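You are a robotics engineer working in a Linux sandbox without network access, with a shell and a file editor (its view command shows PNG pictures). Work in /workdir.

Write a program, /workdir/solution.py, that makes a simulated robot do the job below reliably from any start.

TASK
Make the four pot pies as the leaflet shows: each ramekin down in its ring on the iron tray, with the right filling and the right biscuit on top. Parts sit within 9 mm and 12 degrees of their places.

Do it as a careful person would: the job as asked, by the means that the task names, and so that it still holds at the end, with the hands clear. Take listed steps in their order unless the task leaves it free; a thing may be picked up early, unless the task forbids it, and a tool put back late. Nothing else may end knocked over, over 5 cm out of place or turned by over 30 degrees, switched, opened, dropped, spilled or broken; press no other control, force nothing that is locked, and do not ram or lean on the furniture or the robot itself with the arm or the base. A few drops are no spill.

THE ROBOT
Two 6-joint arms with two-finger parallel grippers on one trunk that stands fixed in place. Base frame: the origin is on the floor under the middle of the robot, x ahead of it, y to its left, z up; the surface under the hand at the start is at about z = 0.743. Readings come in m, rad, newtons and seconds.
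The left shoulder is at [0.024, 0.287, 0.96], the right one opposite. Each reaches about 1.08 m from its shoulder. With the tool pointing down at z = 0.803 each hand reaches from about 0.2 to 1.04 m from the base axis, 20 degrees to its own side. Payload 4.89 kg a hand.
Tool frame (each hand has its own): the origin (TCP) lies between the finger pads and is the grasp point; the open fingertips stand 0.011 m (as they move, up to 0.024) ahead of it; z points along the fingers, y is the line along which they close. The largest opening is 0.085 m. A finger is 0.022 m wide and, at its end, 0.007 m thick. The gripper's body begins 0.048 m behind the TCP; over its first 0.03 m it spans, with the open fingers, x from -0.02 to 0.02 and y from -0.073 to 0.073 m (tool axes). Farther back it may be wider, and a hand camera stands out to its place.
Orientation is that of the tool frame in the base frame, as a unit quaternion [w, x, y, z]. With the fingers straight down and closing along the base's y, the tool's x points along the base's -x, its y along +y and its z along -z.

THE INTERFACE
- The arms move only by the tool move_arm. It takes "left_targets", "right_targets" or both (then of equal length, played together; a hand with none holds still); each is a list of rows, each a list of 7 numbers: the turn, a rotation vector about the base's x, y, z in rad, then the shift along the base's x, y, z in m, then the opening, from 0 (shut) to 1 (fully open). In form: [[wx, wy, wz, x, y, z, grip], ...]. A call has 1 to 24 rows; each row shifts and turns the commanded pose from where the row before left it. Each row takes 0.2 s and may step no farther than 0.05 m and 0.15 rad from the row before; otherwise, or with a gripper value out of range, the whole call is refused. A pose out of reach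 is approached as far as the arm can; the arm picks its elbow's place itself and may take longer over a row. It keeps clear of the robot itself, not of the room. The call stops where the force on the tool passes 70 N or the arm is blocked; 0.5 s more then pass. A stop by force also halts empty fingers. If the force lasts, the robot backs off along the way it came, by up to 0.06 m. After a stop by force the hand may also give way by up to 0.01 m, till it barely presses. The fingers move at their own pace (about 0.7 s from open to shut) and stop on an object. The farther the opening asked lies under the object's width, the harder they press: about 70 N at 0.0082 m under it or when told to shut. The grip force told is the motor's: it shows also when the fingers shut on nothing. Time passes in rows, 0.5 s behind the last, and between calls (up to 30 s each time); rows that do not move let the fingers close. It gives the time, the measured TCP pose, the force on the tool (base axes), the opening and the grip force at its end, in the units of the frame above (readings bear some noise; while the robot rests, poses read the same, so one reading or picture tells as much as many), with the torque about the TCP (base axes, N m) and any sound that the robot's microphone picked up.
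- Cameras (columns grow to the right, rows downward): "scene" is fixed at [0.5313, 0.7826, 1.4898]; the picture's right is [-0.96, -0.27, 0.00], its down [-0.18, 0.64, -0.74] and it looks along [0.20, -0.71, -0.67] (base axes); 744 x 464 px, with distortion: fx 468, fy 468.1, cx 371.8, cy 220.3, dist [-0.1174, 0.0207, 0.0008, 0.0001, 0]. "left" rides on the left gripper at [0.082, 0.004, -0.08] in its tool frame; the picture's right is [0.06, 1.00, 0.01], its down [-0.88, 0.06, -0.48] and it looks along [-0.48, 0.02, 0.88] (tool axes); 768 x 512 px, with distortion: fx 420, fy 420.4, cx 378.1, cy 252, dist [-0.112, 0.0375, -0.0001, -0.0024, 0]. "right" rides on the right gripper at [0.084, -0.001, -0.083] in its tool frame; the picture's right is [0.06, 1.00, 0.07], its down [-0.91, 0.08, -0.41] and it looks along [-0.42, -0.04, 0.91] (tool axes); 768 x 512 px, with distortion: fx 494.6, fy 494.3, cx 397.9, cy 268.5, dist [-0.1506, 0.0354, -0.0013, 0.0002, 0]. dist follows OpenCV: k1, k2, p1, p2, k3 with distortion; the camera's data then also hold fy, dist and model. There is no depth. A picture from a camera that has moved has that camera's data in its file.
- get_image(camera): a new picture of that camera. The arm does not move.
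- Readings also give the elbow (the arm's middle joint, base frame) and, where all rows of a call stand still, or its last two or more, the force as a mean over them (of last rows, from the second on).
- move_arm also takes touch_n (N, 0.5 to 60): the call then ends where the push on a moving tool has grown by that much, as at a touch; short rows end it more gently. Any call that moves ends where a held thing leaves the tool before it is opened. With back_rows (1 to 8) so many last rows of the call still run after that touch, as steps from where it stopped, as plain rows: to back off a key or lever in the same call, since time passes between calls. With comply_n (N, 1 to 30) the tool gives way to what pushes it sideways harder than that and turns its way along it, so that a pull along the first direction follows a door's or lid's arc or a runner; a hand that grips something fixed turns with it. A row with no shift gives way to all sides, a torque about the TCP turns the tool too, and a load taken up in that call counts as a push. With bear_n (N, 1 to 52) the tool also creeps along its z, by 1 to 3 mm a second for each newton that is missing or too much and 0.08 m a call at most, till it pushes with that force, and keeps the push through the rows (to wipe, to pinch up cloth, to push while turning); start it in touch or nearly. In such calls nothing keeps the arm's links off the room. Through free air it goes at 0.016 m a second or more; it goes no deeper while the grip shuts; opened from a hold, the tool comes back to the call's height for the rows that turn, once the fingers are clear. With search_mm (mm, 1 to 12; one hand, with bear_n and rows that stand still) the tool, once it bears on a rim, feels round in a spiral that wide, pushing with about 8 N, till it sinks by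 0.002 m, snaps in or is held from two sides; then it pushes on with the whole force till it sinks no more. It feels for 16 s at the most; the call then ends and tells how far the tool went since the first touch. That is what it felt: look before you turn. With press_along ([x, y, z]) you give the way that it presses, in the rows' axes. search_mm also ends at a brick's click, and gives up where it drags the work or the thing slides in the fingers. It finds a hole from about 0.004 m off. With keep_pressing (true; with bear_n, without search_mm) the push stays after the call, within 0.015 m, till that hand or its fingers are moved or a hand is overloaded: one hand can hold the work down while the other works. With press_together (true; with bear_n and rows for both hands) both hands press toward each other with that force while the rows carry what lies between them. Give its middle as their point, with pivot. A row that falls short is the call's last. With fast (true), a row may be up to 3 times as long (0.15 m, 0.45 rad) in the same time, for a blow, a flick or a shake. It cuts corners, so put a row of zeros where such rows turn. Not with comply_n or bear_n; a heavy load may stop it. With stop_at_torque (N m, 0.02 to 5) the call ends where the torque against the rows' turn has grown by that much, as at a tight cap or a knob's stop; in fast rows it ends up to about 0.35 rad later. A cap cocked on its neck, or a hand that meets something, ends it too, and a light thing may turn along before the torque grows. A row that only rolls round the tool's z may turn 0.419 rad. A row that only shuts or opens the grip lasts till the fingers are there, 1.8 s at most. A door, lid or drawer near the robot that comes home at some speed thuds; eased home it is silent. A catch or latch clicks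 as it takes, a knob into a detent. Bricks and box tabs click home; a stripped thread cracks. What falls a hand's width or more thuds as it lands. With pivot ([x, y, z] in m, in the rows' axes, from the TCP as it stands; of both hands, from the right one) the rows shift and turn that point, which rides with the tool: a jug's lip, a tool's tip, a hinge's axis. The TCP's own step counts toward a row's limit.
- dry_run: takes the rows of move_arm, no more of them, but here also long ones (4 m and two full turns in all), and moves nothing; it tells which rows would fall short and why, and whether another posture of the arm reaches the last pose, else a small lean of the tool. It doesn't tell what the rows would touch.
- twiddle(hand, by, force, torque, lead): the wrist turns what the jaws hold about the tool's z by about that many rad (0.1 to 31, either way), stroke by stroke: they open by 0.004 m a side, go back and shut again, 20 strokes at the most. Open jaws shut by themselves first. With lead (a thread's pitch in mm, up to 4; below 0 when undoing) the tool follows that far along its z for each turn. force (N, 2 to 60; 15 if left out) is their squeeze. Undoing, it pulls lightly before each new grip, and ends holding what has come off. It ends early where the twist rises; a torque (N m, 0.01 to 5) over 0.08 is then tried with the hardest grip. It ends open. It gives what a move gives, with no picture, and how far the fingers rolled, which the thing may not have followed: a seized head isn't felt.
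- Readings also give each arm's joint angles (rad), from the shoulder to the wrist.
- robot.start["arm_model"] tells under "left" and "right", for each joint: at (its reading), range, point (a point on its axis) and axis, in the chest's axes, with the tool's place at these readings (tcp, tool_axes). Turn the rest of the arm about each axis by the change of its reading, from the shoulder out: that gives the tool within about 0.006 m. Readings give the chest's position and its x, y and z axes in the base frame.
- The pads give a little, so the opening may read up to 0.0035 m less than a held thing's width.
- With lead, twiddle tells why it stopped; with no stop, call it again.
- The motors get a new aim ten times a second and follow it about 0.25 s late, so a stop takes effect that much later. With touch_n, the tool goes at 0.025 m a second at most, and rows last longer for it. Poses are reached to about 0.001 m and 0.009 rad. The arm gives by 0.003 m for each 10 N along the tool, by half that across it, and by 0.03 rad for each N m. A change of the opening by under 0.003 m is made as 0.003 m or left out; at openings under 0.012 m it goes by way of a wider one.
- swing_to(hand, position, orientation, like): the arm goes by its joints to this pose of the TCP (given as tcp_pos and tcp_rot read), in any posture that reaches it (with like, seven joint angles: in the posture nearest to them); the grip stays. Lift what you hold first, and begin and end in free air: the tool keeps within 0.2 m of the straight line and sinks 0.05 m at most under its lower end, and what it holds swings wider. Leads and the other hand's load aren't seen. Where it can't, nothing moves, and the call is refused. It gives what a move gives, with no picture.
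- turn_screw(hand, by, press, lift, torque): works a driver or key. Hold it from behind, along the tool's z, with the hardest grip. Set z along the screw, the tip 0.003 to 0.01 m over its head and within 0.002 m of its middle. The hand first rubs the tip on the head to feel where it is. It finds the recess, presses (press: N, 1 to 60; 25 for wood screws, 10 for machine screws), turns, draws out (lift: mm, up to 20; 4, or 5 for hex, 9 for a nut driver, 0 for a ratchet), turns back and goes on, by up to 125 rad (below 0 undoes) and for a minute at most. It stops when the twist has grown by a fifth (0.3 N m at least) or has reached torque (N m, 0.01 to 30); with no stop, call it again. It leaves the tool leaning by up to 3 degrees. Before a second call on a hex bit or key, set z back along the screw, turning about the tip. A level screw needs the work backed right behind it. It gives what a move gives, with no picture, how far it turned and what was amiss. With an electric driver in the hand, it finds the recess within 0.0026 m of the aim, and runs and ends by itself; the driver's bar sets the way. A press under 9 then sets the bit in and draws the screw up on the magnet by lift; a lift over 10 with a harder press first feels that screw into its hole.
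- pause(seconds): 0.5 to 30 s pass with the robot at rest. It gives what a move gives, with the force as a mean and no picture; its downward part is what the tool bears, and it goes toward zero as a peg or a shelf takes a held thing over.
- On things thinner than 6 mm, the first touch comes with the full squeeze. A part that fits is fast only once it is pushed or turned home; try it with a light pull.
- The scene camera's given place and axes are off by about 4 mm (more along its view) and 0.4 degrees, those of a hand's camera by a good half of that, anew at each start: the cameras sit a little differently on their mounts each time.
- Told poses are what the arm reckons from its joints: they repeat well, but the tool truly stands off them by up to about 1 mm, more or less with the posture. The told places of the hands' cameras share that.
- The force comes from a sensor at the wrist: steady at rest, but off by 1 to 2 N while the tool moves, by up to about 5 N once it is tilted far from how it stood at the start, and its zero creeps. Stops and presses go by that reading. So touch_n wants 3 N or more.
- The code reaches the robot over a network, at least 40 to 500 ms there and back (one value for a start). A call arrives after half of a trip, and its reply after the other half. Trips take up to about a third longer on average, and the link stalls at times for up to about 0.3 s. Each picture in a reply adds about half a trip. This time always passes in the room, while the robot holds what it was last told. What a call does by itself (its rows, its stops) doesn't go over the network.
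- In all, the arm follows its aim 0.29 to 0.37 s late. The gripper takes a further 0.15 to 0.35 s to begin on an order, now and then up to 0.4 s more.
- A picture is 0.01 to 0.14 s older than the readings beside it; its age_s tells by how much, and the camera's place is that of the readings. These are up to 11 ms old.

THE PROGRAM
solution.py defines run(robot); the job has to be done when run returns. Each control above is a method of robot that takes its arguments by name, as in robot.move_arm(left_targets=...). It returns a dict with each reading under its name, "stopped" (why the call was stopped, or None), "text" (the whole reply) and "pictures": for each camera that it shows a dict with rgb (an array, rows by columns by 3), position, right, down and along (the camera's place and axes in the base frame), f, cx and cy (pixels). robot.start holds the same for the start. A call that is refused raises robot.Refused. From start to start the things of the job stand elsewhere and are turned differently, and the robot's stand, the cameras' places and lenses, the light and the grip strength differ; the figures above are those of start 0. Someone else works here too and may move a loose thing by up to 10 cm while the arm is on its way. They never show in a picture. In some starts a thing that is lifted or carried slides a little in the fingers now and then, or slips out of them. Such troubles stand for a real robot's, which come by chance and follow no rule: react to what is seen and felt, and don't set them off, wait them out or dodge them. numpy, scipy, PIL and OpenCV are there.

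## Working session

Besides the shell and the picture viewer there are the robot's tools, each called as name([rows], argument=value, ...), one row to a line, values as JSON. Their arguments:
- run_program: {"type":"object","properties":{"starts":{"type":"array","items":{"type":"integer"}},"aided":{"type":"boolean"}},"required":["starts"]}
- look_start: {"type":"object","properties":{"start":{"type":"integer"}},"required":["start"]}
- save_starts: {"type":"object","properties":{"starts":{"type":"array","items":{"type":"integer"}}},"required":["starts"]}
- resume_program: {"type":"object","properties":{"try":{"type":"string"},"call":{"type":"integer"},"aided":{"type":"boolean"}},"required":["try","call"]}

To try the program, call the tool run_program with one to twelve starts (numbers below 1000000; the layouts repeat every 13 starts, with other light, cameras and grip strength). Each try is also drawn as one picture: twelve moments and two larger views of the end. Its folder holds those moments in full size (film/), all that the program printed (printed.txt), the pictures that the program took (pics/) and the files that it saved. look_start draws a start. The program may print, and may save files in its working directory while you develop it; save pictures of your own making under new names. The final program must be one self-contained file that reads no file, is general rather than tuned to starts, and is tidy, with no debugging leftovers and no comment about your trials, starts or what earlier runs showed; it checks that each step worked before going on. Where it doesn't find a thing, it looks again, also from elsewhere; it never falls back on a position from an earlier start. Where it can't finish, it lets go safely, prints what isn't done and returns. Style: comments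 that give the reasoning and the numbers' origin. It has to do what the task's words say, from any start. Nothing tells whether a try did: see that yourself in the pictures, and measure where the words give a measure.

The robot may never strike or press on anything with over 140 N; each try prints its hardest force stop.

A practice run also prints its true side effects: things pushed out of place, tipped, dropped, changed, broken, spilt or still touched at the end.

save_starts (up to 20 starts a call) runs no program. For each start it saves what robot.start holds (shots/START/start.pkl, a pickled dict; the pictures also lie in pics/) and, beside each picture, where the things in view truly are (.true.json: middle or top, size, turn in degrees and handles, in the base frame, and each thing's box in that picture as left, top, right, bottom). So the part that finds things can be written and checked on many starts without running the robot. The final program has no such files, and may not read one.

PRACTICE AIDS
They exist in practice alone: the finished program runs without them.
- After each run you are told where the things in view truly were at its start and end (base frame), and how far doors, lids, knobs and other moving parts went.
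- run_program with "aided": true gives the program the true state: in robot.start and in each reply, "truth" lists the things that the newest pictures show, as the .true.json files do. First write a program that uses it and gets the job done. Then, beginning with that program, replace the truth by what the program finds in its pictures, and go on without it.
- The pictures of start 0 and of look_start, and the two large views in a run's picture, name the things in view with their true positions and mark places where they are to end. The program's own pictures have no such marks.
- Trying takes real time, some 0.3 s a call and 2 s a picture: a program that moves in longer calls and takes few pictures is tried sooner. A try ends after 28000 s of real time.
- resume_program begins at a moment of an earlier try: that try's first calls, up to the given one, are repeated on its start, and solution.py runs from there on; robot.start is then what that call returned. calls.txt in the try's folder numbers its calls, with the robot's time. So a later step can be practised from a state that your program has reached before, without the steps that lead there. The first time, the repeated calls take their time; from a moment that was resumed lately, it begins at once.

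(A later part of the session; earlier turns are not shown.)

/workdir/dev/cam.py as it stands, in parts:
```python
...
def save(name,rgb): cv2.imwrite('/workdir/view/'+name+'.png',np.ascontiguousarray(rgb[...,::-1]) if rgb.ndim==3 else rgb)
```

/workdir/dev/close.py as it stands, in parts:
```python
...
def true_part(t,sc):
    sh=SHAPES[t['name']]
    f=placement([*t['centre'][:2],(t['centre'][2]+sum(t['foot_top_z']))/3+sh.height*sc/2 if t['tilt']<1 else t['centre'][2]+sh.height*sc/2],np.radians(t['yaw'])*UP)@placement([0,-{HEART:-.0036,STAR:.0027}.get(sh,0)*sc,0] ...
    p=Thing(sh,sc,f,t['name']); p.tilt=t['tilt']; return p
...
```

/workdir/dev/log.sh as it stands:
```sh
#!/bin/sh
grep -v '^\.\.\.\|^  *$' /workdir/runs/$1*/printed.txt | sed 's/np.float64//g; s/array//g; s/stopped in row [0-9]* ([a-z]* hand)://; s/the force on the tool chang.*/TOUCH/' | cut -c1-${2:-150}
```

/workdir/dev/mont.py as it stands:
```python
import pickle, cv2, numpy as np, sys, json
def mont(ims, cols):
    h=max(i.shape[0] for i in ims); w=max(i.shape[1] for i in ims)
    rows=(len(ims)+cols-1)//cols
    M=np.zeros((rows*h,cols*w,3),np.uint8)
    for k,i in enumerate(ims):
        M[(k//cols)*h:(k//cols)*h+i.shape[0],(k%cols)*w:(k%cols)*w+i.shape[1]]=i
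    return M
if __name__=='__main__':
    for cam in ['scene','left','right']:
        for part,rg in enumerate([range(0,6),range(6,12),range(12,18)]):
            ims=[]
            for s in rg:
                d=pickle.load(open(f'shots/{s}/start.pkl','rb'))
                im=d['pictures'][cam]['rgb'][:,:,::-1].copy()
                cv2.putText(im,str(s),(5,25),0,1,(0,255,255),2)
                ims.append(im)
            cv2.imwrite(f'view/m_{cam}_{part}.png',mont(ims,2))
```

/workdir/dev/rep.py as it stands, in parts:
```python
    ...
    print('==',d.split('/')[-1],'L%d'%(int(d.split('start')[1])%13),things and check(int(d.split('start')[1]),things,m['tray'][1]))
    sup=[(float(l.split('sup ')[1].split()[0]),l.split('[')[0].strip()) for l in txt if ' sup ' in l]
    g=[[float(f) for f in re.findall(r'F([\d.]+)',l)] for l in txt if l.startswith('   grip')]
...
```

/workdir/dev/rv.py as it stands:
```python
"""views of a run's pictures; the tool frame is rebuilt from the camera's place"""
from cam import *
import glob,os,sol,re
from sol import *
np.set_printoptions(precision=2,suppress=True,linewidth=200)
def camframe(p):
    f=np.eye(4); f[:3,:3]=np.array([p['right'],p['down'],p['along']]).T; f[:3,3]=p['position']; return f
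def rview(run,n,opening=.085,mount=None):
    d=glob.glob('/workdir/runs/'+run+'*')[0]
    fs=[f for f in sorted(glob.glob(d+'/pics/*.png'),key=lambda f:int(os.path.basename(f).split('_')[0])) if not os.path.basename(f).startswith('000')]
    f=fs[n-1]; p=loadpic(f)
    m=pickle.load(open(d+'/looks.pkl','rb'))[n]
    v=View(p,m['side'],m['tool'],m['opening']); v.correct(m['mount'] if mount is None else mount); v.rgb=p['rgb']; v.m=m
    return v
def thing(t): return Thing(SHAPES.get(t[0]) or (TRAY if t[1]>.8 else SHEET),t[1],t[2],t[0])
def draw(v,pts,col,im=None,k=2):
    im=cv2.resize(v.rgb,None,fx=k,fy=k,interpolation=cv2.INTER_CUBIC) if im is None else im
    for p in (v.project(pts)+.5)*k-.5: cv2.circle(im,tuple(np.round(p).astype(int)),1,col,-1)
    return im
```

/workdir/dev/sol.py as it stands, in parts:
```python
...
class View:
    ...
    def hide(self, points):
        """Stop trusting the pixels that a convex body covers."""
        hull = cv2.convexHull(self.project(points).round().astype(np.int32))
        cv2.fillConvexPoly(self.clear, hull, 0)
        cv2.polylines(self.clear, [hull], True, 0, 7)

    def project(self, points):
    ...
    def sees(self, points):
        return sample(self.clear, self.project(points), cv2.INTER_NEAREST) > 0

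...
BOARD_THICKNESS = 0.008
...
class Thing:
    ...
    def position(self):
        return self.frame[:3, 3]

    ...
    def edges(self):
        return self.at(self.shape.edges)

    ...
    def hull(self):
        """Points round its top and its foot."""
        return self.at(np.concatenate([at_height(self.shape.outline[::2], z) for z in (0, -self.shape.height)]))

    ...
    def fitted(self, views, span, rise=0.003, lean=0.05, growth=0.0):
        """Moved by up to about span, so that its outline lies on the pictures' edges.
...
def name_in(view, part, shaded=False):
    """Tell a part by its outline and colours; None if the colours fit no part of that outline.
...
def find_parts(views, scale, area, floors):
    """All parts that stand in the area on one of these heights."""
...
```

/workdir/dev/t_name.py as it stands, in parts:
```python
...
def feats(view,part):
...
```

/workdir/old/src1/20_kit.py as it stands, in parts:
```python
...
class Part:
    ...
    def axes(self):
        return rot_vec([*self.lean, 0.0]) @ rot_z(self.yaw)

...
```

run_program(starts=[40,41,42,44,45,46,47,51], aided=true)

```text
start 40: the program ran to its end; ended at 586 s after 290 calls; force stops 0; side effects: none; picture: runs/020_start40/film.png
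truly, at the start (base frame, m): iron pie tray middle [0.753, 0.082, 0.75], turned -177.0 degrees; white ramekin middle [0.619, 0.273, 0.759], turned -110.0 degrees; white ramekin middle [0.727, 0.409, 0.759], turned 35.0 degrees; red ramekin middle [0.828, 0.453, 0.759], turned -174.0 degrees; blue ramekin middle [0.923, 0.35, 0.759], turned 164.0 degrees; gravy filling middle [0.678, -0.153, 0.76], turned 3.0 degrees; gravy filling middle [0.827, -0.279, 0.76], turned -139.0 degrees; vegetable filling middle [0.905, -0.223, 0.76], turned -51.0 degrees; vegetable filling middle [0.748, -0.096, 0.76], turned -48.0 degrees; round biscuit middle [0.799, -0.202, 0.756], turned -85.0 degrees; round biscuit middle [0.839, -0.109, 0.756], turned 2.0 degrees; heart biscuit middle [0.712, -0.251, 0.756], turned 103.0 degrees; star biscuit middle [0.793, -0.468, 0.747], turned -109.0 degrees; coarse salt jar middle [0.634, -0.372, 0.793], turned 99.0 degrees; pot pie leaflet middle [1.044, 0.08, 0.862], turned -87.0 degrees; pastry board middle [0.8, -0.219, 0.742], turned -68.0 degrees
truly, at the end (base frame, m): iron pie tray middle [0.753, 0.082, 0.75], turned -177.0 degrees; white ramekin middle [0.811, 0.033, 0.764], turned -106.0 degrees; white ramekin middle [0.701, 0.028, 0.764], turned 38.0 degrees; red ramekin middle [0.806, 0.138, 0.764], turned -167.0 degrees; blue ramekin middle [0.695, 0.132, 0.764], turned 167.0 degrees; gravy filling middle [0.811, 0.033, 0.762], turned 4.0 degrees; gravy filling middle [0.699, 0.027, 0.762], turned -132.0 degrees; vegetable filling middle [0.696, 0.133, 0.762], turned -53.0 degrees; vegetable filling middle [0.806, 0.137, 0.762], turned -46.0 degrees; round biscuit middle [0.702, 0.028, 0.786], turned -84.0 degrees; round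 biscuit middle [0.812, 0.034, 0.786], turned 3.0 degrees; heart biscuit middle [0.806, 0.142, 0.786], turned -176.0 degrees; star biscuit middle [0.698, 0.131, 0.786], turned -103.0 degrees; coarse salt jar middle [0.634, -0.372, 0.793], turned 99.0 degrees

start 41: the program ran to its end; ended at 614 s after 323 calls; force stops 0; side effects: none; picture: runs/020_start41/film.png
truly, at the start (base frame, m): iron pie tray middle [0.83, -0.036, 0.744], turned -176.0 degrees; white ramekin middle [0.696, 0.276, 0.753], turned -127.0 degrees; white ramekin middle [0.764, 0.169, 0.753], turned 39.0 degrees; red ramekin middle [1.054, 0.161, 0.753], turned -121.0 degrees; blue ramekin middle [0.971, 0.29, 0.753], turned 35.0 degrees; gravy filling middle [0.771, -0.427, 0.754], turned -85.0 degrees; vegetable filling middle [0.758, -0.506, 0.754], turned -179.0 degrees; vegetable filling middle [0.882, -0.375, 0.754], turned 33.0 degrees; gravy filling middle [0.668, -0.333, 0.754], turned -161.0 degrees; round biscuit middle [0.749, -0.34, 0.749], turned 18.0 degrees; round biscuit middle [0.681, -0.426, 0.749], turned -166.0 degrees; heart biscuit middle [0.852, -0.295, 0.749], turned -163.0 degrees; star biscuit middle [0.636, -0.557, 0.748], turned -122.0 degrees; pastry board middle [0.764, -0.411, 0.736], turned -81.0 degrees
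truly, at the end (base frame, m): iron pie tray middle [0.83, -0.036, 0.744], turned -176.0 degrees; white ramekin middle [0.779, -0.091, 0.758], turned -120.0 degrees; white ramekin middle [0.887, -0.083, 0.758], turned 44.0 degrees; red ramekin middle [0.879, 0.019, 0.758], turned -118.0 degrees; blue ramekin middle [0.771, 0.01, 0.758], turned 24.0 degrees; gravy filling middle [0.768, 0.01, 0.756], turned -82.0 degrees; vegetable filling middle [0.882, 0.02, 0.756], turned -176.0 degrees; vegetable filling middle [0.779, -0.089, 0.756], turned 41.0 degrees; gravy filling middle [0.887, -0.081, 0.756], turned -158.0 degrees; round biscuit middle [0.888, -0.082, 0.78], turned 22.0 degrees; round biscuit middle [0.781, -0.088, 0.78], turned -160.0 degrees; heart biscuit middle [0.881, 0.023, 0.78], turned -176.0 degrees; star biscuit middle [0.775, 0.009, 0.78], turned -103.0 degrees

start 42: the program ran to its end; ended at 576 s after 285 calls; force stops 0; side effects: none; picture: runs/020_start42/film.png
truly, at the start (base frame, m): iron pie tray middle [0.828, 0.102, 0.748], turned -82.0 degrees; white ramekin middle [0.673, 0.303, 0.757], turned -3.0 degrees; white ramekin middle [0.874, 0.334, 0.757], turned 15.0 degrees; red ramekin middle [0.883, 0.468, 0.757], turned 177.0 degrees; blue ramekin middle [0.656, 0.438, 0.757], turned 142.0 degrees; vegetable filling middle [0.73, -0.132, 0.757], turned -19.0 degrees; vegetable filling middle [0.808, -0.243, 0.757], turned 172.0 degrees; gravy filling middle [1.019, -0.2, 0.75], turned 50.0 degrees; gravy filling middle [0.93, -0.147, 0.757], turned -142.0 degrees; round biscuit middle [0.836, -0.131, 0.753], turned -143.0 degrees; round biscuit middle [0.83, -0.319, 0.753], turned 33.0 degrees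; heart biscuit middle [0.734, -0.199, 0.753], turned 4.0 degrees; star biscuit middle [0.852, -0.427, 0.746], turned -85.0 degrees; pastry board middle [0.813, -0.232, 0.74], turned -101.0 degrees; square onion jar middle [0.656, -0.047, 0.789], turned -110.0 degrees
truly, at the end (base frame, m): iron pie tray middle [0.828, 0.102, 0.748], turned -82.0 degrees; white ramekin middle [0.886, 0.058, 0.762], turned -10.0 degrees; white ramekin middle [0.871, 0.16, 0.762], turned 8.0 degrees; red ramekin middle [0.771, 0.147, 0.762], turned 170.0 degrees; blue ramekin middle [0.788, 0.044, 0.762], turned 135.0 degrees; vegetable filling middle [0.871, 0.159, 0.76], turned -70.0 degrees; vegetable filling middle [0.886, 0.058, 0.76], turned -165.0 degrees; gravy filling middle [0.788, 0.045, 0.76], turned -17.0 degrees; gravy filling middle [0.771, 0.149, 0.76], turned -150.0 degrees; round biscuit middle [0.872, 0.161, 0.782], turned -149.0 degrees; round biscuit middle [0.885, 0.058, 0.782], turned 42.0 degrees; heart biscuit middle [0.77, 0.147, 0.782], turned -83.0 degrees; star biscuit middle [0.791, 0.045, 0.782], turned -81.0 degrees

start 44: the program ran to its end; ended at 526 s after 268 calls; force stops 0; side effects: none; picture: runs/020_start44/film.png
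truly, at the start (base frame, m): iron pie tray middle [0.768, 0.071, 0.744], turned -176.0 degrees; white ramekin middle [0.65, 0.286, 0.753], turned -41.0 degrees; white ramekin middle [0.761, 0.444, 0.753], turned -82.0 degrees; red ramekin middle [0.854, 0.291, 0.753], turned 94.0 degrees; blue ramekin middle [0.899, 0.505, 0.753], turned -90.0 degrees; gravy filling middle [0.751, -0.302, 0.754], turned -10.0 degrees; gravy filling middle [0.881, -0.315, 0.754], turned -68.0 degrees; vegetable filling middle [0.695, -0.215, 0.754], turned -155.0 degrees; vegetable filling middle [0.969, -0.282, 0.754], turned -76.0 degrees; round biscuit middle [0.791, -0.157, 0.75], turned -63.0 degrees; round biscuit middle [0.882, -0.158, 0.75], turned -44.0 degrees; heart biscuit middle [0.825, -0.222, 0.75], turned 28.0 degrees; star biscuit middle [0.672, -0.288, 0.742], turned -93.0 degrees; pastry board middle [0.836, -0.247, 0.737], turned -67.0 degrees; soup can middle [1.067, -0.429, 0.807], turned 154.0 degrees
truly, at the end (base frame, m): iron pie tray middle [0.768, 0.071, 0.744], turned -176.0 degrees; white ramekin middle [0.822, 0.027, 0.758], turned -35.0 degrees; white ramekin middle [0.721, 0.019, 0.758], turned -78.0 degrees; red ramekin middle [0.814, 0.123, 0.758], turned 98.0 degrees; blue ramekin middle [0.713, 0.117, 0.758], turned -148.0 degrees; gravy filling middle [0.823, 0.026, 0.756], turned -9.0 degrees; gravy filling middle [0.722, 0.02, 0.756], turned -64.0 degrees; vegetable filling middle [0.812, 0.12, 0.756], turned -150.0 degrees; vegetable filling middle [0.712, 0.116, 0.756], turned -56.0 degrees; round biscuit middle [0.825, 0.028, 0.778], turned -59.0 degrees; round biscuit middle [0.721, 0.018, 0.778], turned -39.0 degrees; heart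 biscuit middle [0.813, 0.127, 0.778], turned -176.0 degrees; star biscuit middle [0.715, 0.116, 0.778], turned -103.0 degrees; dish soap middle [0.754, 0.64, 0.846], turned -31.0 degrees

start 45: the program ran to its end; ended at 585 s after 268 calls; force stops 0; side effects: none; picture: runs/020_start45/film.png
truly, at the start (base frame, m): iron pie tray middle [0.73, 0.147, 0.76], turned -151.0 degrees; white ramekin middle [0.78, 0.554, 0.77], turned -71.0 degrees; white ramekin middle [0.667, 0.407, 0.77], turned -71.0 degrees; red ramekin middle [0.626, 0.522, 0.77], turned -2.0 degrees; blue ramekin middle [0.89, 0.417, 0.77], turned -42.0 degrees; gravy filling middle [0.877, -0.161, 0.771], turned -102.0 degrees; vegetable filling middle [0.791, -0.305, 0.771], turned -88.0 degrees; vegetable filling middle [0.78, -0.091, 0.771], turned 103.0 degrees; gravy filling middle [0.662, -0.129, 0.771], turned -15.0 degrees; round biscuit middle [0.789, -0.177, 0.766], turned 44.0 degrees; round biscuit middle [0.869, -0.074, 0.766], turned -159.0 degrees; heart biscuit middle [0.668, -0.208, 0.766], turned 149.0 degrees; star biscuit middle [0.713, -0.408, 0.758], turned 32.0 degrees; pastry board middle [0.794, -0.199, 0.752], turned -76.0 degrees; pot pie leaflet middle [1.083, 0.15, 0.88], turned -80.0 degrees
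truly, at the end (base frame, m): iron pie tray middle [0.73, 0.147, 0.76], turned -151.0 degrees; white ramekin middle [0.707, 0.074, 0.775], turned -73.0 degrees; white ramekin middle [0.805, 0.128, 0.775], turned -75.0 degrees; red ramekin middle [0.753, 0.22, 0.775], turned -3.0 degrees; blue ramekin middle [0.656, 0.166, 0.775], turned -42.0 degrees; gravy filling middle [0.657, 0.167, 0.773], turned -104.0 degrees; vegetable filling middle [0.753, 0.219, 0.773], turned -90.0 degrees; vegetable filling middle [0.702, 0.075, 0.773], turned 104.0 degrees; gravy filling middle [0.805, 0.128, 0.773], turned -16.0 degrees; round biscuit middle [0.708, 0.075, 0.797], turned 43.0 degrees; round biscuit middle [0.805, 0.13, 0.797], turned -160.0 degrees; heart biscuit middle [0.752, 0.223, 0.797], turned -151.0 degrees; star biscuit middle [0.658, 0.169, 0.797], turned -7.0 degrees

start 46: the program ran to its end; ended at 635 s after 289 calls; force stops 0; side effects: none; picture: runs/020_start46/film.png
truly, at the start (base frame, m): iron pie tray middle [0.843, 0.068, 0.752], turned -83.0 degrees; white ramekin middle [0.724, 0.298, 0.763], turned 79.0 degrees; white ramekin middle [0.801, 0.458, 0.763], turned 168.0 degrees; red ramekin middle [0.678, 0.451, 0.763], turned 27.0 degrees; blue ramekin middle [0.868, 0.331, 0.763], turned 55.0 degrees; vegetable filling middle [0.864, -0.158, 0.762], turned 126.0 degrees; gravy filling middle [0.772, -0.17, 0.762], turned 145.0 degrees; gravy filling middle [0.809, -0.347, 0.762], turned -32.0 degrees; vegetable filling middle [0.714, -0.334, 0.762], turned -29.0 degrees; round biscuit middle [0.939, -0.306, 0.757], turned 77.0 degrees; round biscuit middle [0.73, -0.231, 0.757], turned -48.0 degrees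; heart biscuit middle [0.945, -0.17, 0.757], turned -109.0 degrees; star biscuit middle [0.838, -0.265, 0.757], turned -140.0 degrees; pastry board middle [0.85, -0.253, 0.743], turned -102.0 degrees; hot sauce bottle middle [1.094, -0.432, 0.835], turned -31.0 degrees
truly, at the end (base frame, m): iron pie tray middle [0.844, 0.068, 0.752], turned -83.0 degrees; white ramekin middle [0.892, 0.132, 0.768], turned 71.0 degrees; white ramekin middle [0.905, 0.017, 0.768], turned 177.0 degrees; red ramekin middle [0.782, 0.118, 0.768], turned 33.0 degrees; blue ramekin middle [0.797, 0.004, 0.768], turned 45.0 degrees; vegetable filling middle [0.894, 0.131, 0.766], turned 133.0 degrees; gravy filling middle [0.91, 0.015, 0.766], turned -162.0 degrees; gravy filling middle [0.783, 0.119, 0.766], turned -27.0 degrees; vegetable filling middle [0.798, 0.002, 0.766], turned -23.0 degrees; round biscuit middle [0.905, 0.016, 0.791], turned 85.0 degrees; round biscuit middle [0.891, 0.133, 0.791], turned -41.0 degrees; heart biscuit middle [0.779, 0.118, 0.791], turned -84.0 degrees; star biscuit middle [0.798, 0.001, 0.791], turned -156.0 degrees

start 47: the program ran to its end; ended at 839 s after 423 calls; force stops 0; side effects: none; picture: runs/020_start47/film.png
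truly, at the start (base frame, m): iron pie tray middle [0.813, 0.013, 0.744], turned -165.0 degrees; white ramekin middle [0.681, 0.255, 0.753], turned -80.0 degrees; white ramekin middle [0.828, 0.362, 0.753], turned 142.0 degrees; red ramekin middle [0.671, 0.388, 0.753], turned 26.0 degrees; blue ramekin middle [0.833, 0.216, 0.753], turned -34.0 degrees; vegetable filling middle [0.681, -0.209, 0.754], turned -86.0 degrees; vegetable filling middle [0.796, -0.173, 0.754], turned -145.0 degrees; gravy filling middle [0.809, -0.298, 0.754], turned 14.0 degrees; gravy filling middle [0.93, -0.283, 0.754], turned -78.0 degrees; round biscuit middle [0.774, -0.364, 0.75], turned -30.0 degrees; round biscuit middle [0.874, -0.172, 0.75], turned 66.0 degrees; heart biscuit middle [0.712, -0.294, 0.75], turned 149.0 degrees; star biscuit middle [0.822, -0.474, 0.742], turned 169.0 degrees
truly, at the end (base frame, m): iron pie tray middle [0.813, 0.013, 0.744], turned -165.0 degrees; white ramekin middle [0.875, -0.021, 0.758], turned -79.0 degrees; white ramekin middle [0.775, -0.048, 0.758], turned 142.0 degrees; red ramekin middle [0.85, 0.074, 0.758], turned 28.0 degrees; blue ramekin middle [0.749, 0.048, 0.758], turned -33.0 degrees; vegetable filling middle [0.776, -0.045, 0.756], turned -86.0 degrees; vegetable filling middle [0.879, -0.02, 0.756], turned -126.0 degrees; gravy filling middle [0.75, 0.05, 0.756], turned 15.0 degrees; gravy filling middle [0.851, 0.077, 0.756], turned -76.0 degrees; round biscuit middle [0.775, -0.048, 0.778], turned -29.0 degrees; round biscuit middle [0.876, -0.022, 0.778], turned 67.0 degrees; heart biscuit middle [0.85, 0.078, 0.778], turned -163.0 degrees; star biscuit middle [0.752, 0.047, 0.778], turned -164.0 degrees

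start 51: the program ran to its end; ended at 700 s after 309 calls; force stops 0; side effects: none; picture: runs/020_start51/film.png
truly, at the start (base frame, m): iron pie tray middle [0.842, -0.13, 0.75], turned 179.0 degrees; white ramekin middle [0.687, 0.374, 0.761], turned 50.0 degrees; white ramekin middle [0.973, 0.193, 0.761], turned -63.0 degrees; red ramekin middle [0.872, -0.445, 0.769], turned 48.0 degrees; blue ramekin middle [0.677, 0.112, 0.761], turned -9.0 degrees; vegetable filling middle [0.684, -0.51, 0.761], turned -91.0 degrees; vegetable filling middle [0.675, -0.422, 0.761], turned 127.0 degrees; gravy filling middle [0.821, 0.231, 0.753], turned 56.0 degrees; gravy filling middle [0.78, -0.503, 0.761], turned 148.0 degrees; round biscuit middle [0.757, -0.415, 0.756], turned 17.0 degrees; round biscuit middle [0.678, -0.347, 0.756], turned -75.0 degrees; heart biscuit middle [0.879, -0.295, 0.756], turned 25.0 degrees; star biscuit middle [0.749, -0.297, 0.756], turned 25.0 degrees
truly, at the end (base frame, m): iron pie tray middle [0.842, -0.13, 0.75], turned 179.0 degrees; white ramekin middle [0.901, -0.076, 0.766], turned 51.0 degrees; white ramekin middle [0.785, -0.074, 0.766], turned -63.0 degrees; red ramekin middle [0.782, -0.185, 0.766], turned 139.0 degrees; blue ramekin middle [0.9, -0.187, 0.766], turned -10.0 degrees; vegetable filling middle [0.903, -0.076, 0.764], turned -77.0 degrees; vegetable filling middle [0.786, -0.074, 0.764], turned 125.0 degrees; gravy filling middle [0.901, -0.188, 0.764], turned 54.0 degrees; gravy filling middle [0.783, -0.186, 0.764], turned 148.0 degrees; round biscuit middle [0.902, -0.076, 0.789], turned 16.0 degrees; round biscuit middle [0.786, -0.073, 0.789], turned -76.0 degrees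; heart biscuit middle [0.784, -0.189, 0.789], turned -1.0 degrees; star biscuit middle [0.899, -0.183, 0.789], turned -1.0 degrees; hot sauce bottle middle [0.757, -0.644, 0.834], turned -102.0 degrees
```

```bash
cd /workdir/dev; sed -i "s/for l in txt if ' sup ' in l\]/for l in txt if ' sup ' in l and 'None' not in l]/" rep.py; python rep.py 019 020; for r in 020_start40 020_start44 020_start51; do ./log.sh $r | grep grip | head -4; done
```

```text
== 019_start39 L0 OK r 1.7mm 0deg f 2.9mm 0deg b 5.5mm 0deg
   minsup [(0.89, 'conf 48'), (0.89, 'conf 65')] F 6.1(4) 4.3(5) 3.6(4) 3.1(4) 2.3(2) 2.2(3) 2.6(3) 2.5(2) cost 0.41
      conf 55 None ('[-3.1 -0.7  2.1] yaw -0.0 sl 6.8 sup 0.28', 'round biscuit')
   Looking again, because the round biscuit isn't where it was.
== 019_start43 L4 OK r 1.6mm 0deg f 3.6mm 0deg b 3.4mm 1deg
   minsup [(0.9, 'conf 53'), (0.9, 'conf 65')] F 3.0(5) 3.4(4) 3.1(5) 2.7(1) 5.4(2) 4.7(3) 2.2(1) 4.1(2) cost 0.26
      conf 31 None ('[-11.4  -2.1  12.7] yaw -0.0 sl 10.5 sup 0.16', 'blue ramekin')
   Looking again, because the white ramekin isn't where it was.
== 020_start40 L1 OK r 2.0mm 0deg f 2.3mm 0deg b 3.7mm 2deg
   minsup [(0.86, 'conf 57'), (0.88, 'conf 60')] F 2.7(8) 2.8(5) 2.9(5) 2.8(4) 4.1(2) 3.3(1) 3.3(1) 5.1(3) cost 0.28
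== 020_start41 L2 OK r 2.2mm 0deg f 4.8mm 0deg b 3.0mm 1deg
   minsup [(0.87, 'conf 50'), (0.87, 'conf 70')] F 4.6(7) 3.7(4) 4.9(3) 2.9(4) 3.4(5) 2.0(4) 2.0(3) 2.2(2) 1.9(3) cost 0.59
      conf 31 None ('[ 1.2  1.  -3.1] yaw 0.0 sl 1.9 sup 0.41', 'white ramekin')
   Looking again, because the white ramekin isn't where it was.
      follow [-0.   0.3  0.7] [ 0.2  0.1 -0.1] [ 0.2  0.2 -0.6] stopped in row 4 (right hand): the held thing left the tool;
   Looking again, because the vegetable filling didn't come up: stopped in row 4 (right hand): the held thing left the tool; the commanded pose is now the measured one.
== 020_start42 L3 OK r 2.4mm 0deg f 3.0mm 0deg b 3.0mm 1deg
   minsup [(0.89, 'conf 62'), (0.9, 'conf 59')] F 2.9(3) 2.8(2) 2.8(3) 2.9(3) 1.7(1) 4.3(2) 4.8(3) 4.1(3) cost 0.82
      conf 46 None ('[ 3.5 -4.5 -6. ] yaw 0.0 sl 0.6 sup 0.24', None)
   Looking again, because the vegetable filling isn't where it was.
== 020_start44 L5 OK r 2.6mm 0deg f 3.4mm 0deg b 3.7mm 1deg
   minsup [(0.9, 'conf 51'), (0.91, 'conf 58')] F 3.2(3) 3.2(3) 3.3(3) 3.6(3) 2.7(1) 4.8(3) 3.4(1) 4.7(2) cost 0.58
== 020_start45 L6 OK r 1.2mm 0deg f 5.1mm 0deg b 5.4mm 0deg
   minsup [(0.91, 'conf 48'), (0.96, 'conf 31')] F 3.1(3) 3.4(3) 3.5(3) 3.5(4) 3.8(1) 5.9(2) 3.6(1) 2.6(2) cost 0.27
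== 020_start46 L7 OK r 0.9mm 0deg f 5.0mm 0deg b 3.6mm 1deg
   minsup [(0.87, 'conf 56'), (0.9, 'conf 65')] F 2.7(4) 11.2(2) 2.7(4) 2.8(4) 3.1(1) 2.6(1) 4.1(3) 2.1(3) cost 0.56
      conf 40 None ('[-0.1 -4.4 -2.8] yaw 0.0 sl 4.0 sup 0.14', 'white ramekin')
   Looking again, because the blue ramekin isn't where it was.
== 020_start47 L8 OK r 2.0mm 0deg f 3.7mm 0deg b 2.8mm 2deg
   minsup [(0.91, 'conf 104'), (0.93, 'conf 110')] F 3.0(4) 5.7(5) 7.5(8) 5.4(5) 7.1(4) 3.7(4) 5.1(6) 2.3(3) 2.1(2) 1.7(3) 2.4(3) cost 0.29
      load pic 44 None F 0.0 w 49.2
   Looking again, because the vegetable filling isn't in the fingers as it was gripped.
      follow [ 0.1  0.  -3.1] [ 0.   0.2 -0. ] [-0.5 -0.1 -0.2] stopped in row 3 (right hand): the held thing left the tool;
   Looking again, because the vegetable filling didn't come up: stopped in row 3 (right hand): the held thing left the tool; the commanded pose is now the measured one.
      follow [ 0.2 -0.1 -0.7] [-0.1  0.2  0.1] [0.1 0.2 0. ] stopped in row 4 (right hand): the held thing left the tool;
   Looking again, because the gravy filling didn't come up: stopped in row 4 (right hand): the held thing left the tool; the commanded pose is now the measured one.
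   survey a gravy filling (([813.1,  13.6, 731.5]), (-164.9), (0.985)) 12 [([ 1.2, -1.9,  3.7]), ([-0.6,  0.9,  3.3])]
== 020_start51 L12 OK r 1.7mm 0deg f 3.1mm 0deg b 1.5mm 0deg
   minsup [(0.79, 'conf 75'), (0.87, 'conf 72')] F 2.7(3) 3.0(3) 3.9(3) 3.0(3) 2.0(1) 4.8(3) 4.6(2) 3.4(3) cost 0.56
   Looking again, because the place for the red ramekin isn't where it was.
      conf 47 None ('[-0.4 -0.   4.5] yaw -0.0 sl 1.7 sup 0.26', 'white ramekin')
   Looking again, because the red ramekin isn't where it was.
   grip 2.8/2.8/F1.4 3.5/3.4/F1.2 4.2/4.5/F0.7 4.9/4.5/F1.2 5.6/5.1/F1.4 6.3/5.8/F1.8 7.0/6.8/F2.6 7.7/7.5/F2.7 idle 0.4
   grip 2.8/4.5/F2.0 3.5/3.1/F1.3 4.2/3.8/F1.6 4.9/4.8/F1.6 5.6/5.1/F2.8 idle 0.8
   grip 2.8/2.4/F1.7 3.5/3.1/F1.2 4.2/3.8/F2.3 4.9/4.8/F2.3 5.6/5.1/F2.9 idle 0.9
   grip 2.8/2.4/F0.9 3.5/3.4/F1.1 4.2/3.8/F1.2 4.9/6.2/F2.8 idle 0.2
   grip 2.8/2.0/F1.8 3.5/2.4/F2.6 4.2/3.1/F3.2 idle 0.3
   grip 2.8/2.4/F1.5 3.5/2.8/F2.0 4.2/3.1/F3.2 idle 0.1
   grip 2.8/2.0/F1.7 3.5/2.8/F2.1 4.2/3.1/F3.3 idle 0.1
   grip 2.8/2.4/F2.0 3.5/2.8/F2.1 4.2/3.1/F3.6 idle 0.1
   grip 2.8/2.5/F0.4 3.5/2.7/F1.5 4.2/3.6/F2.7 idle 0
   grip 2.8/2.5/F1.9 3.5/3.3/F2.6 4.2/4.1/F3.0 idle 0.1
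   grip 2.8/3.6/F2.1 3.5/4.4/F2.5 4.2/5.2/F3.9 idle 0.1
   grip 2.8/2.5/F0.9 3.5/3.3/F2.0 4.2/3.6/F3.0 idle 0.2
```

```bash
cd /workdir/dev; ./log.sh 020_start46 | grep -A3 'plan gravy' | head -5; echo; ./log.sh 020_start47 230 | sed -n '/plan vegetable/,/plan round/p' | sed 's/stopped in row.*//'; echo; ./log.sh 020_start51 200 | sed -n '/plan red/,/plan blue/p'; ./log.sh 020_start51 | grep -B3 'conf 75'
```

```text
t 338 call 154 plan gravy filling [ 773.3 -170.8  776.9] ('left', (0.31), ([ 90.,   0., -10.]), ([141.6]))
   conf 51 [-0.4  0.1  0.1] yaw -0.1 sl 4.8 sup 1.00 
   grip 2.8/1.7/F0.9 3.5/1.3/F11.2 idle 0.1
   load pic 52 [-0.5  0.2 -3. ] yaw -0.6 sl 7.0 sup 1.00 F 1.3 w 57.6
--

t 242 call 118 plan vegetable filling [ 794.8 -173.   766.2] ('right', (0.21), ([45.,  0., 10.]), ([60.2]))
   conf 43 [2.1 0.9 0.4] yaw -0.0 sl 0.7 sup 0.99 
   grip 2.8/2.0/F0.7 3.5/2.4/F1.3 4.2/3.4/F0.7 4.9/3.0/F3.0 idle 0.1
   load pic 44 None F 0.0 w 49.2
Looking again, because the vegetable filling isn't in the fingers as it was gripped.
around 48 [ 795.7 -173.3] 12 [('heart biscuit', ([ 709. , -296.9,  756.8]), 1), ('vegetable filling', ([ 680.5, -209.1,  767. ]), 2), ('gravy filling', ([ 929.6, -282.3,  767. ]), 1), ('gravy filling', ([ 808.3, -297.6,  767.2]), 
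t 288 call 143 plan vegetable filling [ 795.  -172.4  766.9] ('right', (0.2), ([15., -0., 10.]), ([60.2]))
   conf 49 [1.  0.3 0.2] yaw -0.0 sl 0.1 sup 0.97 
   grip 2.8/2.0/F1.5 3.5/2.4/F1.5 4.2/3.8/F2.4 4.9/3.8/F1.2 5.6/4.1/F5.7 idle 0.1
   follow [ 0.1  0.  -3.1] [ 0.   0.2 -0. ] [-0.5 -0.1 -0.2]  the held thing left the tool;
Looking again, because the vegetable filling didn't come up:  the held thing left the tool; the commanded pose is now the measured one.
around 53 [ 794.1 -172.6] 12 [('heart biscuit', ([ 709. , -296.9,  756.8]), 1), ('vegetable filling', ([ 680.5, -209.1,  767. ]), 2), ('gravy filling', ([ 929.6, -282.3,  767. ]), 1), ('gravy filling', ([ 808.3, -297.6,  767.2]), 
t 333 call 167 plan vegetable filling [ 796.2 -174.2  767.3] ('right', (0.2), ([-135.,   -0.,  -10.]), ([-119.8]))
   conf 54 [-0.2  0.1  0. ] yaw 0.0 sl 0.3 sup 1.00 
   grip 2.8/2.4/F0.9 3.5/3.0/F1.6 4.2/3.0/F1.0 4.9/-4.6/F0.1 5.6/-4.6/F0.0 6.3/4.5/F2.4 7.0/5.3/F0.7 7.7/4.5/F7.5 idle 0.8
   load pic 55 [0. 0. 0.] yaw 0.0 sl 0.2 sup 1.00 F 2.4 w 47.7
   conf 56 [ 2.3 -0.5 -0.4] yaw 0.0 sl 3.3 sup 1.00 
t 389 call 194 plan vegetable filling [ 680.5 -209.1  767. ] ('right', (0.01), ([-120.,    0.,    0.]), ([-119.8]))
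   conf 57 [ 0.4 -0.9  0.1] yaw 0.0 sl 0.7 sup 1.00 
   grip 2.8/2.0/F1.5 3.5/2.4/F1.5 4.2/3.8/F2.5 4.9/-2.3/F1.4 5.6/5.6/F5.4 idle 0.3
   load pic 58 [0. 0. 0.] yaw 0.0 sl 0.3 sup 1.00 F 4.2 w 48.1
   conf 59 [-0.6  0.5 -0.1] yaw 0.0 sl 1.2 sup 0.99 
t 425 call 215 plan gravy filling [ 929.6 -282.3  767. ] ('right', (0.23), ([-120.,    0.,  -10.]), ([-119.8]))
   conf 60 [-0.7 -0.6  0. ] yaw -0.0 sl 2.5 sup 0.99 
   grip 2.8/2.0/F1.4 3.5/2.4/F1.4 4.2/3.8/F0.0 4.9/1.3/F7.1 idle 0.1
   load pic 61 [0. 0. 0.] yaw 0.0 sl 0.3 sup 0.99 F 1.6 w 50.3
   conf 62 [-0.8  1.1 -0.3] yaw 0.0 sl 1.6 sup 0.96 
t 462 call 235 plan gravy filling [ 808.3 -297.6  767.2] ('right', (0.02), ([-120.,    0.,    0.]), ([-119.8]))
   conf 63 [-0.1 -1.6  0.1] yaw -0.0 sl 1.5 sup 0.99 
   grip 2.8/1.7/F1.8 3.5/3.0/F1.7 4.2/3.4/F2.3 4.9/3.0/F3.7 idle 0.1
   follow [ 0.2 -0.1 -0.7] [-0.1  0.2  0.1] [0.1 0.2 0. ]  the held thing left the tool;
Looking again, because the gravy filling didn't come up:  the held thing left the tool; the commanded pose is now the measured one.
around 67 [ 808. -299.] 11 [('heart biscuit', ([ 709. , -296.9,  756.8]), 1), ('star biscuit', ([ 822. , -471. ,  747.9]), 0), ('round biscuit', ([ 873.6, -171.5,  757. ]), 1), ('round biscuit', ([ 772.4, -364.5,  758. ]), 3), ('g
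survey a gravy filling (([813.1,  13.6, 731.5]), (-164.9), (0.985)) 12 [([ 1.2, -1.9,  3.7]), ([-0.6,  0.9,  3.3])]
t 613 call 318 plan gravy filling [ 808.8 -297.7  768.3] ('right', (0.03), ([75.,  0.,  0.]), ([75.1]))
   conf 96 [ 0.1 -0.2  0.1] yaw 0.0 sl 0.6 sup 0.94 
   grip 2.8/2.0/F1.0 3.5/-6.3/F0.0 4.2/3.0/F1.8 4.9/-5.2/F0.0 5.6/-3.9/F0.2 6.3/6.0/F5.1 idle 0.5
   load pic 97 [0. 0. 0.] yaw 0.0 sl 0.8 sup 0.94 F 4.7 w 47.7
   conf 98 [-0.   1.9 -0.1] yaw 0.0 sl 2.3 sup 0.93 
t 675 call 342 plan round biscuit [ 873.6 -171.5  757. ] ('right', (0.19), ([60.,  0., 10.]), ([60.1]))

t 220 call 94 plan red ramekin [ 872.5 -445.8  791.7] ('right', (0.38), ([-60.,  -4.,  20.]), ([-61.1]))
   conf 37 [0.5 0.6 0. ] yaw -0.0 sl 0.3 sup 0.97 
   load pic 38 [0. 0. 0.] yaw 0.0 sl 0.2 sup 0.97 F 78.6 w 6.5
Looking again, because the place for the red ramekin isn't where it was.
   follow [ 0.4 -0.4 11.8] [0.4 0.2 0.2] [-0.9  1.8  1.2]  TOUCH
around 42 [ 904.  -422.5] 12 [('heart biscuit', ([ 877.8, -291.8,  765.1]), 1), ('star biscuit', ([ 750.2, -299.9,  764.4]), 0), ('gravy filling', ([ 779.8, -503.3,  776.7]), 1), ('round biscuit', ([ 
around 46 [ 815.1 -162.6] 12 [('heart biscuit', ([ 877.8, -291.8,  765.1]), 1), ('star biscuit', ([ 750.2, -299.9,  764.4]), 0)]
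t 297 call 125 plan red ramekin [ 874.2 -446.   792.1] ('right', (0.37), ([105.,   4., -20.]), ([103.9]))
   conf 47 None ('[-0.4 -0.   4.5] yaw -0.0 sl 1.7 sup 0.26', 'white ramekin')
Looking again, because the red ramekin isn't where it was.
around 51 [ 909.6 -432.3] 12 [('heart biscuit', ([ 877.8, -291.8,  765.1]), 1), ('gravy filling', ([ 779.8, -503.3,  776.7]), 1), ('round biscuit', ([ 757.1, -415.4,  766.4]), 1), ('red ramekin', ([ 8
t 329 call 137 plan red ramekin [ 834.1 -390.6  792.1] ('right', (0.05), ([30., -4.,  0.]), ([118.9]))
   conf 52 [-0.   0.2 -0.4] yaw 0.0 sl 0.1 sup 0.97 
   load pic 53 [0. 0. 0.] yaw 0.0 sl 0.3 sup 0.97 F 78.0 w 5.9
   follow [-0.8 -0.3 11.2] [ 0.1 -0.2 -0.1] [-0.6 -0.3  0.6]  TOUCH
   conf 54 [-0.3 -0.5 -0.3] yaw -0.0 sl 0.1 sup 1.00 
t 360 call 150 plan blue ramekin [677.1 112.3 782.6] ('right', (0.02), ([135.,  -4.,  -0.]), ([133.9]))
   conf 73 [0.1 0.9 0.1] yaw -0.0 sl 1.1 sup 0.93 
   grip 0.3/0.0/F0.0 0.6/0.0/F0.1 0.9/0.0/F4.8 idle 0.1
   load pic 74 [0. 0. 0.] yaw 0.0 sl 0.4 sup 0.93 F 4.8 w 58.9
   conf 75 [0.5 0.1 0.2] yaw 0.0 sl 1.8 sup 0.79 
```

```bash
cd /workdir/dev; cat t_name.py | head -30; cat > x3.py <<'E'
from close import *
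from mont import mont
from t_name import feats
ims=[]
V=[rview('020_start47',n) for n in (64,65,66,67)]
for v in V:
    q=[true_part(t,.985) for t in v.m['truth'] if 'gravy' in t['name'] and t['centre'][1]<-.2][0]
    print(name_in(v,q),np.array(feats(v,q)),q.fitted([v],.002).support)
    c=(v.project(q.position)*2).astype(int); im=draw(v,q.edges()[::5,0],(255,0,255)); ims.append(im[c[1]-192:c[1]+192,c[0]-192:c[0]+192])
v=rview('020_start51',38); m=v.m; tr=thing(m['tray']); v.hide(thing(m['held']).hull())
for p in m['parts']: v.hide(thing(p).hull())
e=tr.edges()[:,0]; s=v.sees(e); print(s.sum(),tr.fitted([v],.003,rise=0,lean=0).support)
im=draw(v,e[s],(255,0,255)); draw(v,e[~s],(0,255,255),im)
save('a',cv2.resize(np.vstack([np.hstack(ims),im]),None,fx=.8,fy=.8,interpolation=cv2.INTER_AREA))
E
python x3.py
```

```text
from close import *
import sys
def feats(view,part):
    points = part.disc(0.1, 0.45 if part.shape.period else 0.8)
    points = points[view.sees(points)]
    if len(points)<200: return None
    face = view.colours(points)
    lightness = np.median(face[:, 0]) - np.percentile(view.log[::8, ::8, 0], 85)
    if part.shape is RAMEKIN:
        redness = (np.median(view.colours(part.disc(0.94, 0.965)), 0) - np.median(face, 0)) @ [1, 0, -1]
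        return [lightness,redness,0,0,0,0,0]
    ramp = np.c_[points[:, :2] - part.position[:2], np.ones(len(points))]
    red, green, _ = (face - ramp @ np.linalg.lstsq(ramp, face, rcond=None)[0]).T
    pale, usual, carrot = np.percentile(red - green, [4, 50, 94])
    dark, middle, light = np.percentile(green, [10, 50, 90])
    return [lightness,np.median(face@[1,0,-1]),carrot-usual,light-middle,usual-pale,light-dark,carrot-pale]
if __name__=='__main__':
  E={};N={}
  for tag,kind,m,mk,e,tray in looks(sys.argv[1:]):
      q=nearest_true(m,e)
      if not q or kind=='held': continue
      v=mk(); k=kind+' '+e.name.split()[0]
      E.setdefault(k,[]).append(feats(v,q)); N.setdefault(k,Counter())[(name_in(v,q) or 'None').split()[0]]+=1
      if kind=='placed' and q.shape in (RAMEKIN,FILLING):
          sh=FILLING if q.shape is RAMEKIN else ROUND
          g=replace(q,shape=sh).moved_by(placement(UP*(-.009 if sh is FILLING else .0186)))
          k='absent on '+e.name.split()[-1 if sh is FILLING else 0]
          E.setdefault(k,[]).append(feats(v,g)); N.setdefault(k,Counter())[(name_in(v,g) or 'None').split()[0]]+=1
  print('light warm/red carrot-usual light-mid usual-pale light-dark carrot-pale')
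  for k in sorted(E):
gravy filling [-0.37  0.47  0.06  0.38  0.09  0.49  0.15] 0.9714285714285714
gravy filling [-0.67  0.58  0.07  0.38  0.09  0.53  0.16] 0.9285714285714286
gravy filling [-0.41  0.52  0.08  0.38  0.1   0.53  0.18] 0.9714285714285714
gravy filling [-0.38  0.46  0.06  0.36  0.09  0.47  0.15] 0.8857142857142857
36 0.47368421052631576
```

View /workdir/view/a.png

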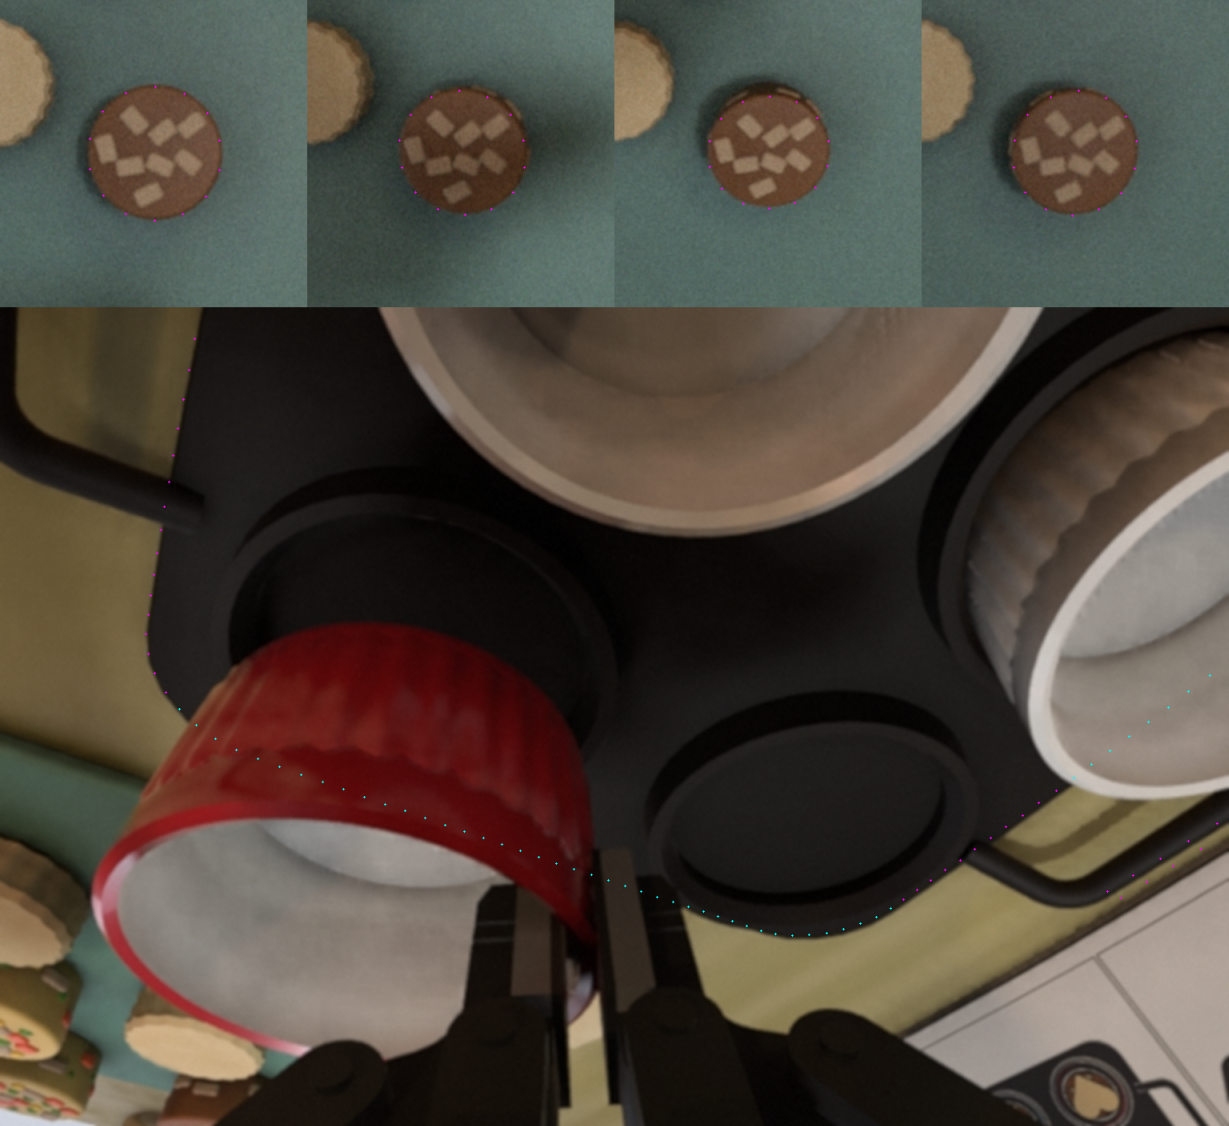

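```bash
cd /workdir/dev; cat t_around.py; cat > x3.py <<'E'
from close import *
V=[rview('020_start47',n) for n in (64,65,66,67)]
m=V[-1].m; tr=thing(m['tray']); z=tr.position[2]; pl=np.array([.808,-.299])
P=find_parts(V,tr.scale,[pl-.16,pl+.16],z+np.array([0, BOARD_THICKNESS, 0.018, 0.028, 0.038, 0.048]))
for p in P: print(p.name,p.position*1000,p.support)
L=thing(m['leaflet'])
for v in V:
    a=v.clear.mean(); v.hide(L.edges()[:,0]); print(a,v.clear.mean(),((L.edges()[:,0]-v.position)@v.axes[2]).min())
E
python x3.py
```

```text
from close import *
import sys,time
for d in sorted(x for p in sys.argv[2:] for x in glob.glob('/workdir/runs/'+p+'*')):
    run=os.path.basename(d); seen=set()
    for l in open(d+'/printed.txt'):
        g=re.match(r'around (\d+) \[ *([-\d.]+) +([-\d.]+) *\]',l)
        if not g: continue
        n=int(g[1]); place=np.array([float(g[2]),float(g[3])])/1000
        m=pickle.load(open(d+'/looks.pkl','rb'))[n]
        tray=thing(m['tray']); key=(tuple(np.round(place/.1)),sum(apart(t['centre'],tray.position)<.1 for t in m['truth']))
        if key in seen: continue
        seen.add(key)
        V=[rview(run,k) for k in range(n-3,n+1)]
        T=Table(); T.tray=tray; T.leaflet=m['leaflet'] and thing(m['leaflet']); T.parts=[thing(p) for p in m['parts']] if sys.argv[1]=='keep' else []
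        old=list(T.parts); t0=time.time()
        T.update(V,[place-.16,place+.16],T.z+np.array([0,.008,.018,.028,.038,.048]))
        tr={tuple(t['centre']):true_part(t,tray.scale) for v in V for t in v.m['truth'] if t['name'] in SHAPES}.values()
        same=lambda p,q:p.name==q.name and np.linalg.norm(p.position-q.position)<.006
        out=['TRAYGONE'] if tray.gone_from(tray.seen_by(V)) else []
        out+=['miss %s(%d)'%(q.name,len(q.seen_by(V))) for q in tr if np.abs(q.position[:2]-place).max()<.13 and not any(same(p,q) for p in T.parts) and not any(apart(o.position,q.position)<.01 and o is not q and o.shape is not RAMEKIN and (q.shape is RAMEKIN or o.position[2]>q.position[2]) for o in tr)]
        out+=['EXTRA %s %s %.2f'%(p.name,(p.position*1000).round(),p.support) for p in T.parts if p not in old and not any(same(p,q) for q in tr)]
        out+=['FORGOT '+p.name for p in old if p not in T.parts and any(same(p,q) for q in tr)]
        print(run[:3],run[9:],n,len(T.parts),len(tray.seen_by(V)),*out,end=' | ')
    print()
heart biscuit [ 709.7  -297.14  758.14] 1.0
gravy filling [ 808.76 -297.74  768.33] 0.9428571428571428
round biscuit [ 873.94 -171.59  758.72] 0.9057071960297767
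round biscuit [ 773.3  -364.13  758.77] 0.8053571428571429
0.8436330159505209 0.8082377115885416 0.1556589769777531
0.8439788818359375 0.8296330769856771 0.16833271247150022
0.8445968627929688 0.8445968627929688 0.18634805414272662
0.8427683512369791 0.8399022420247396 0.17394358310713004
```

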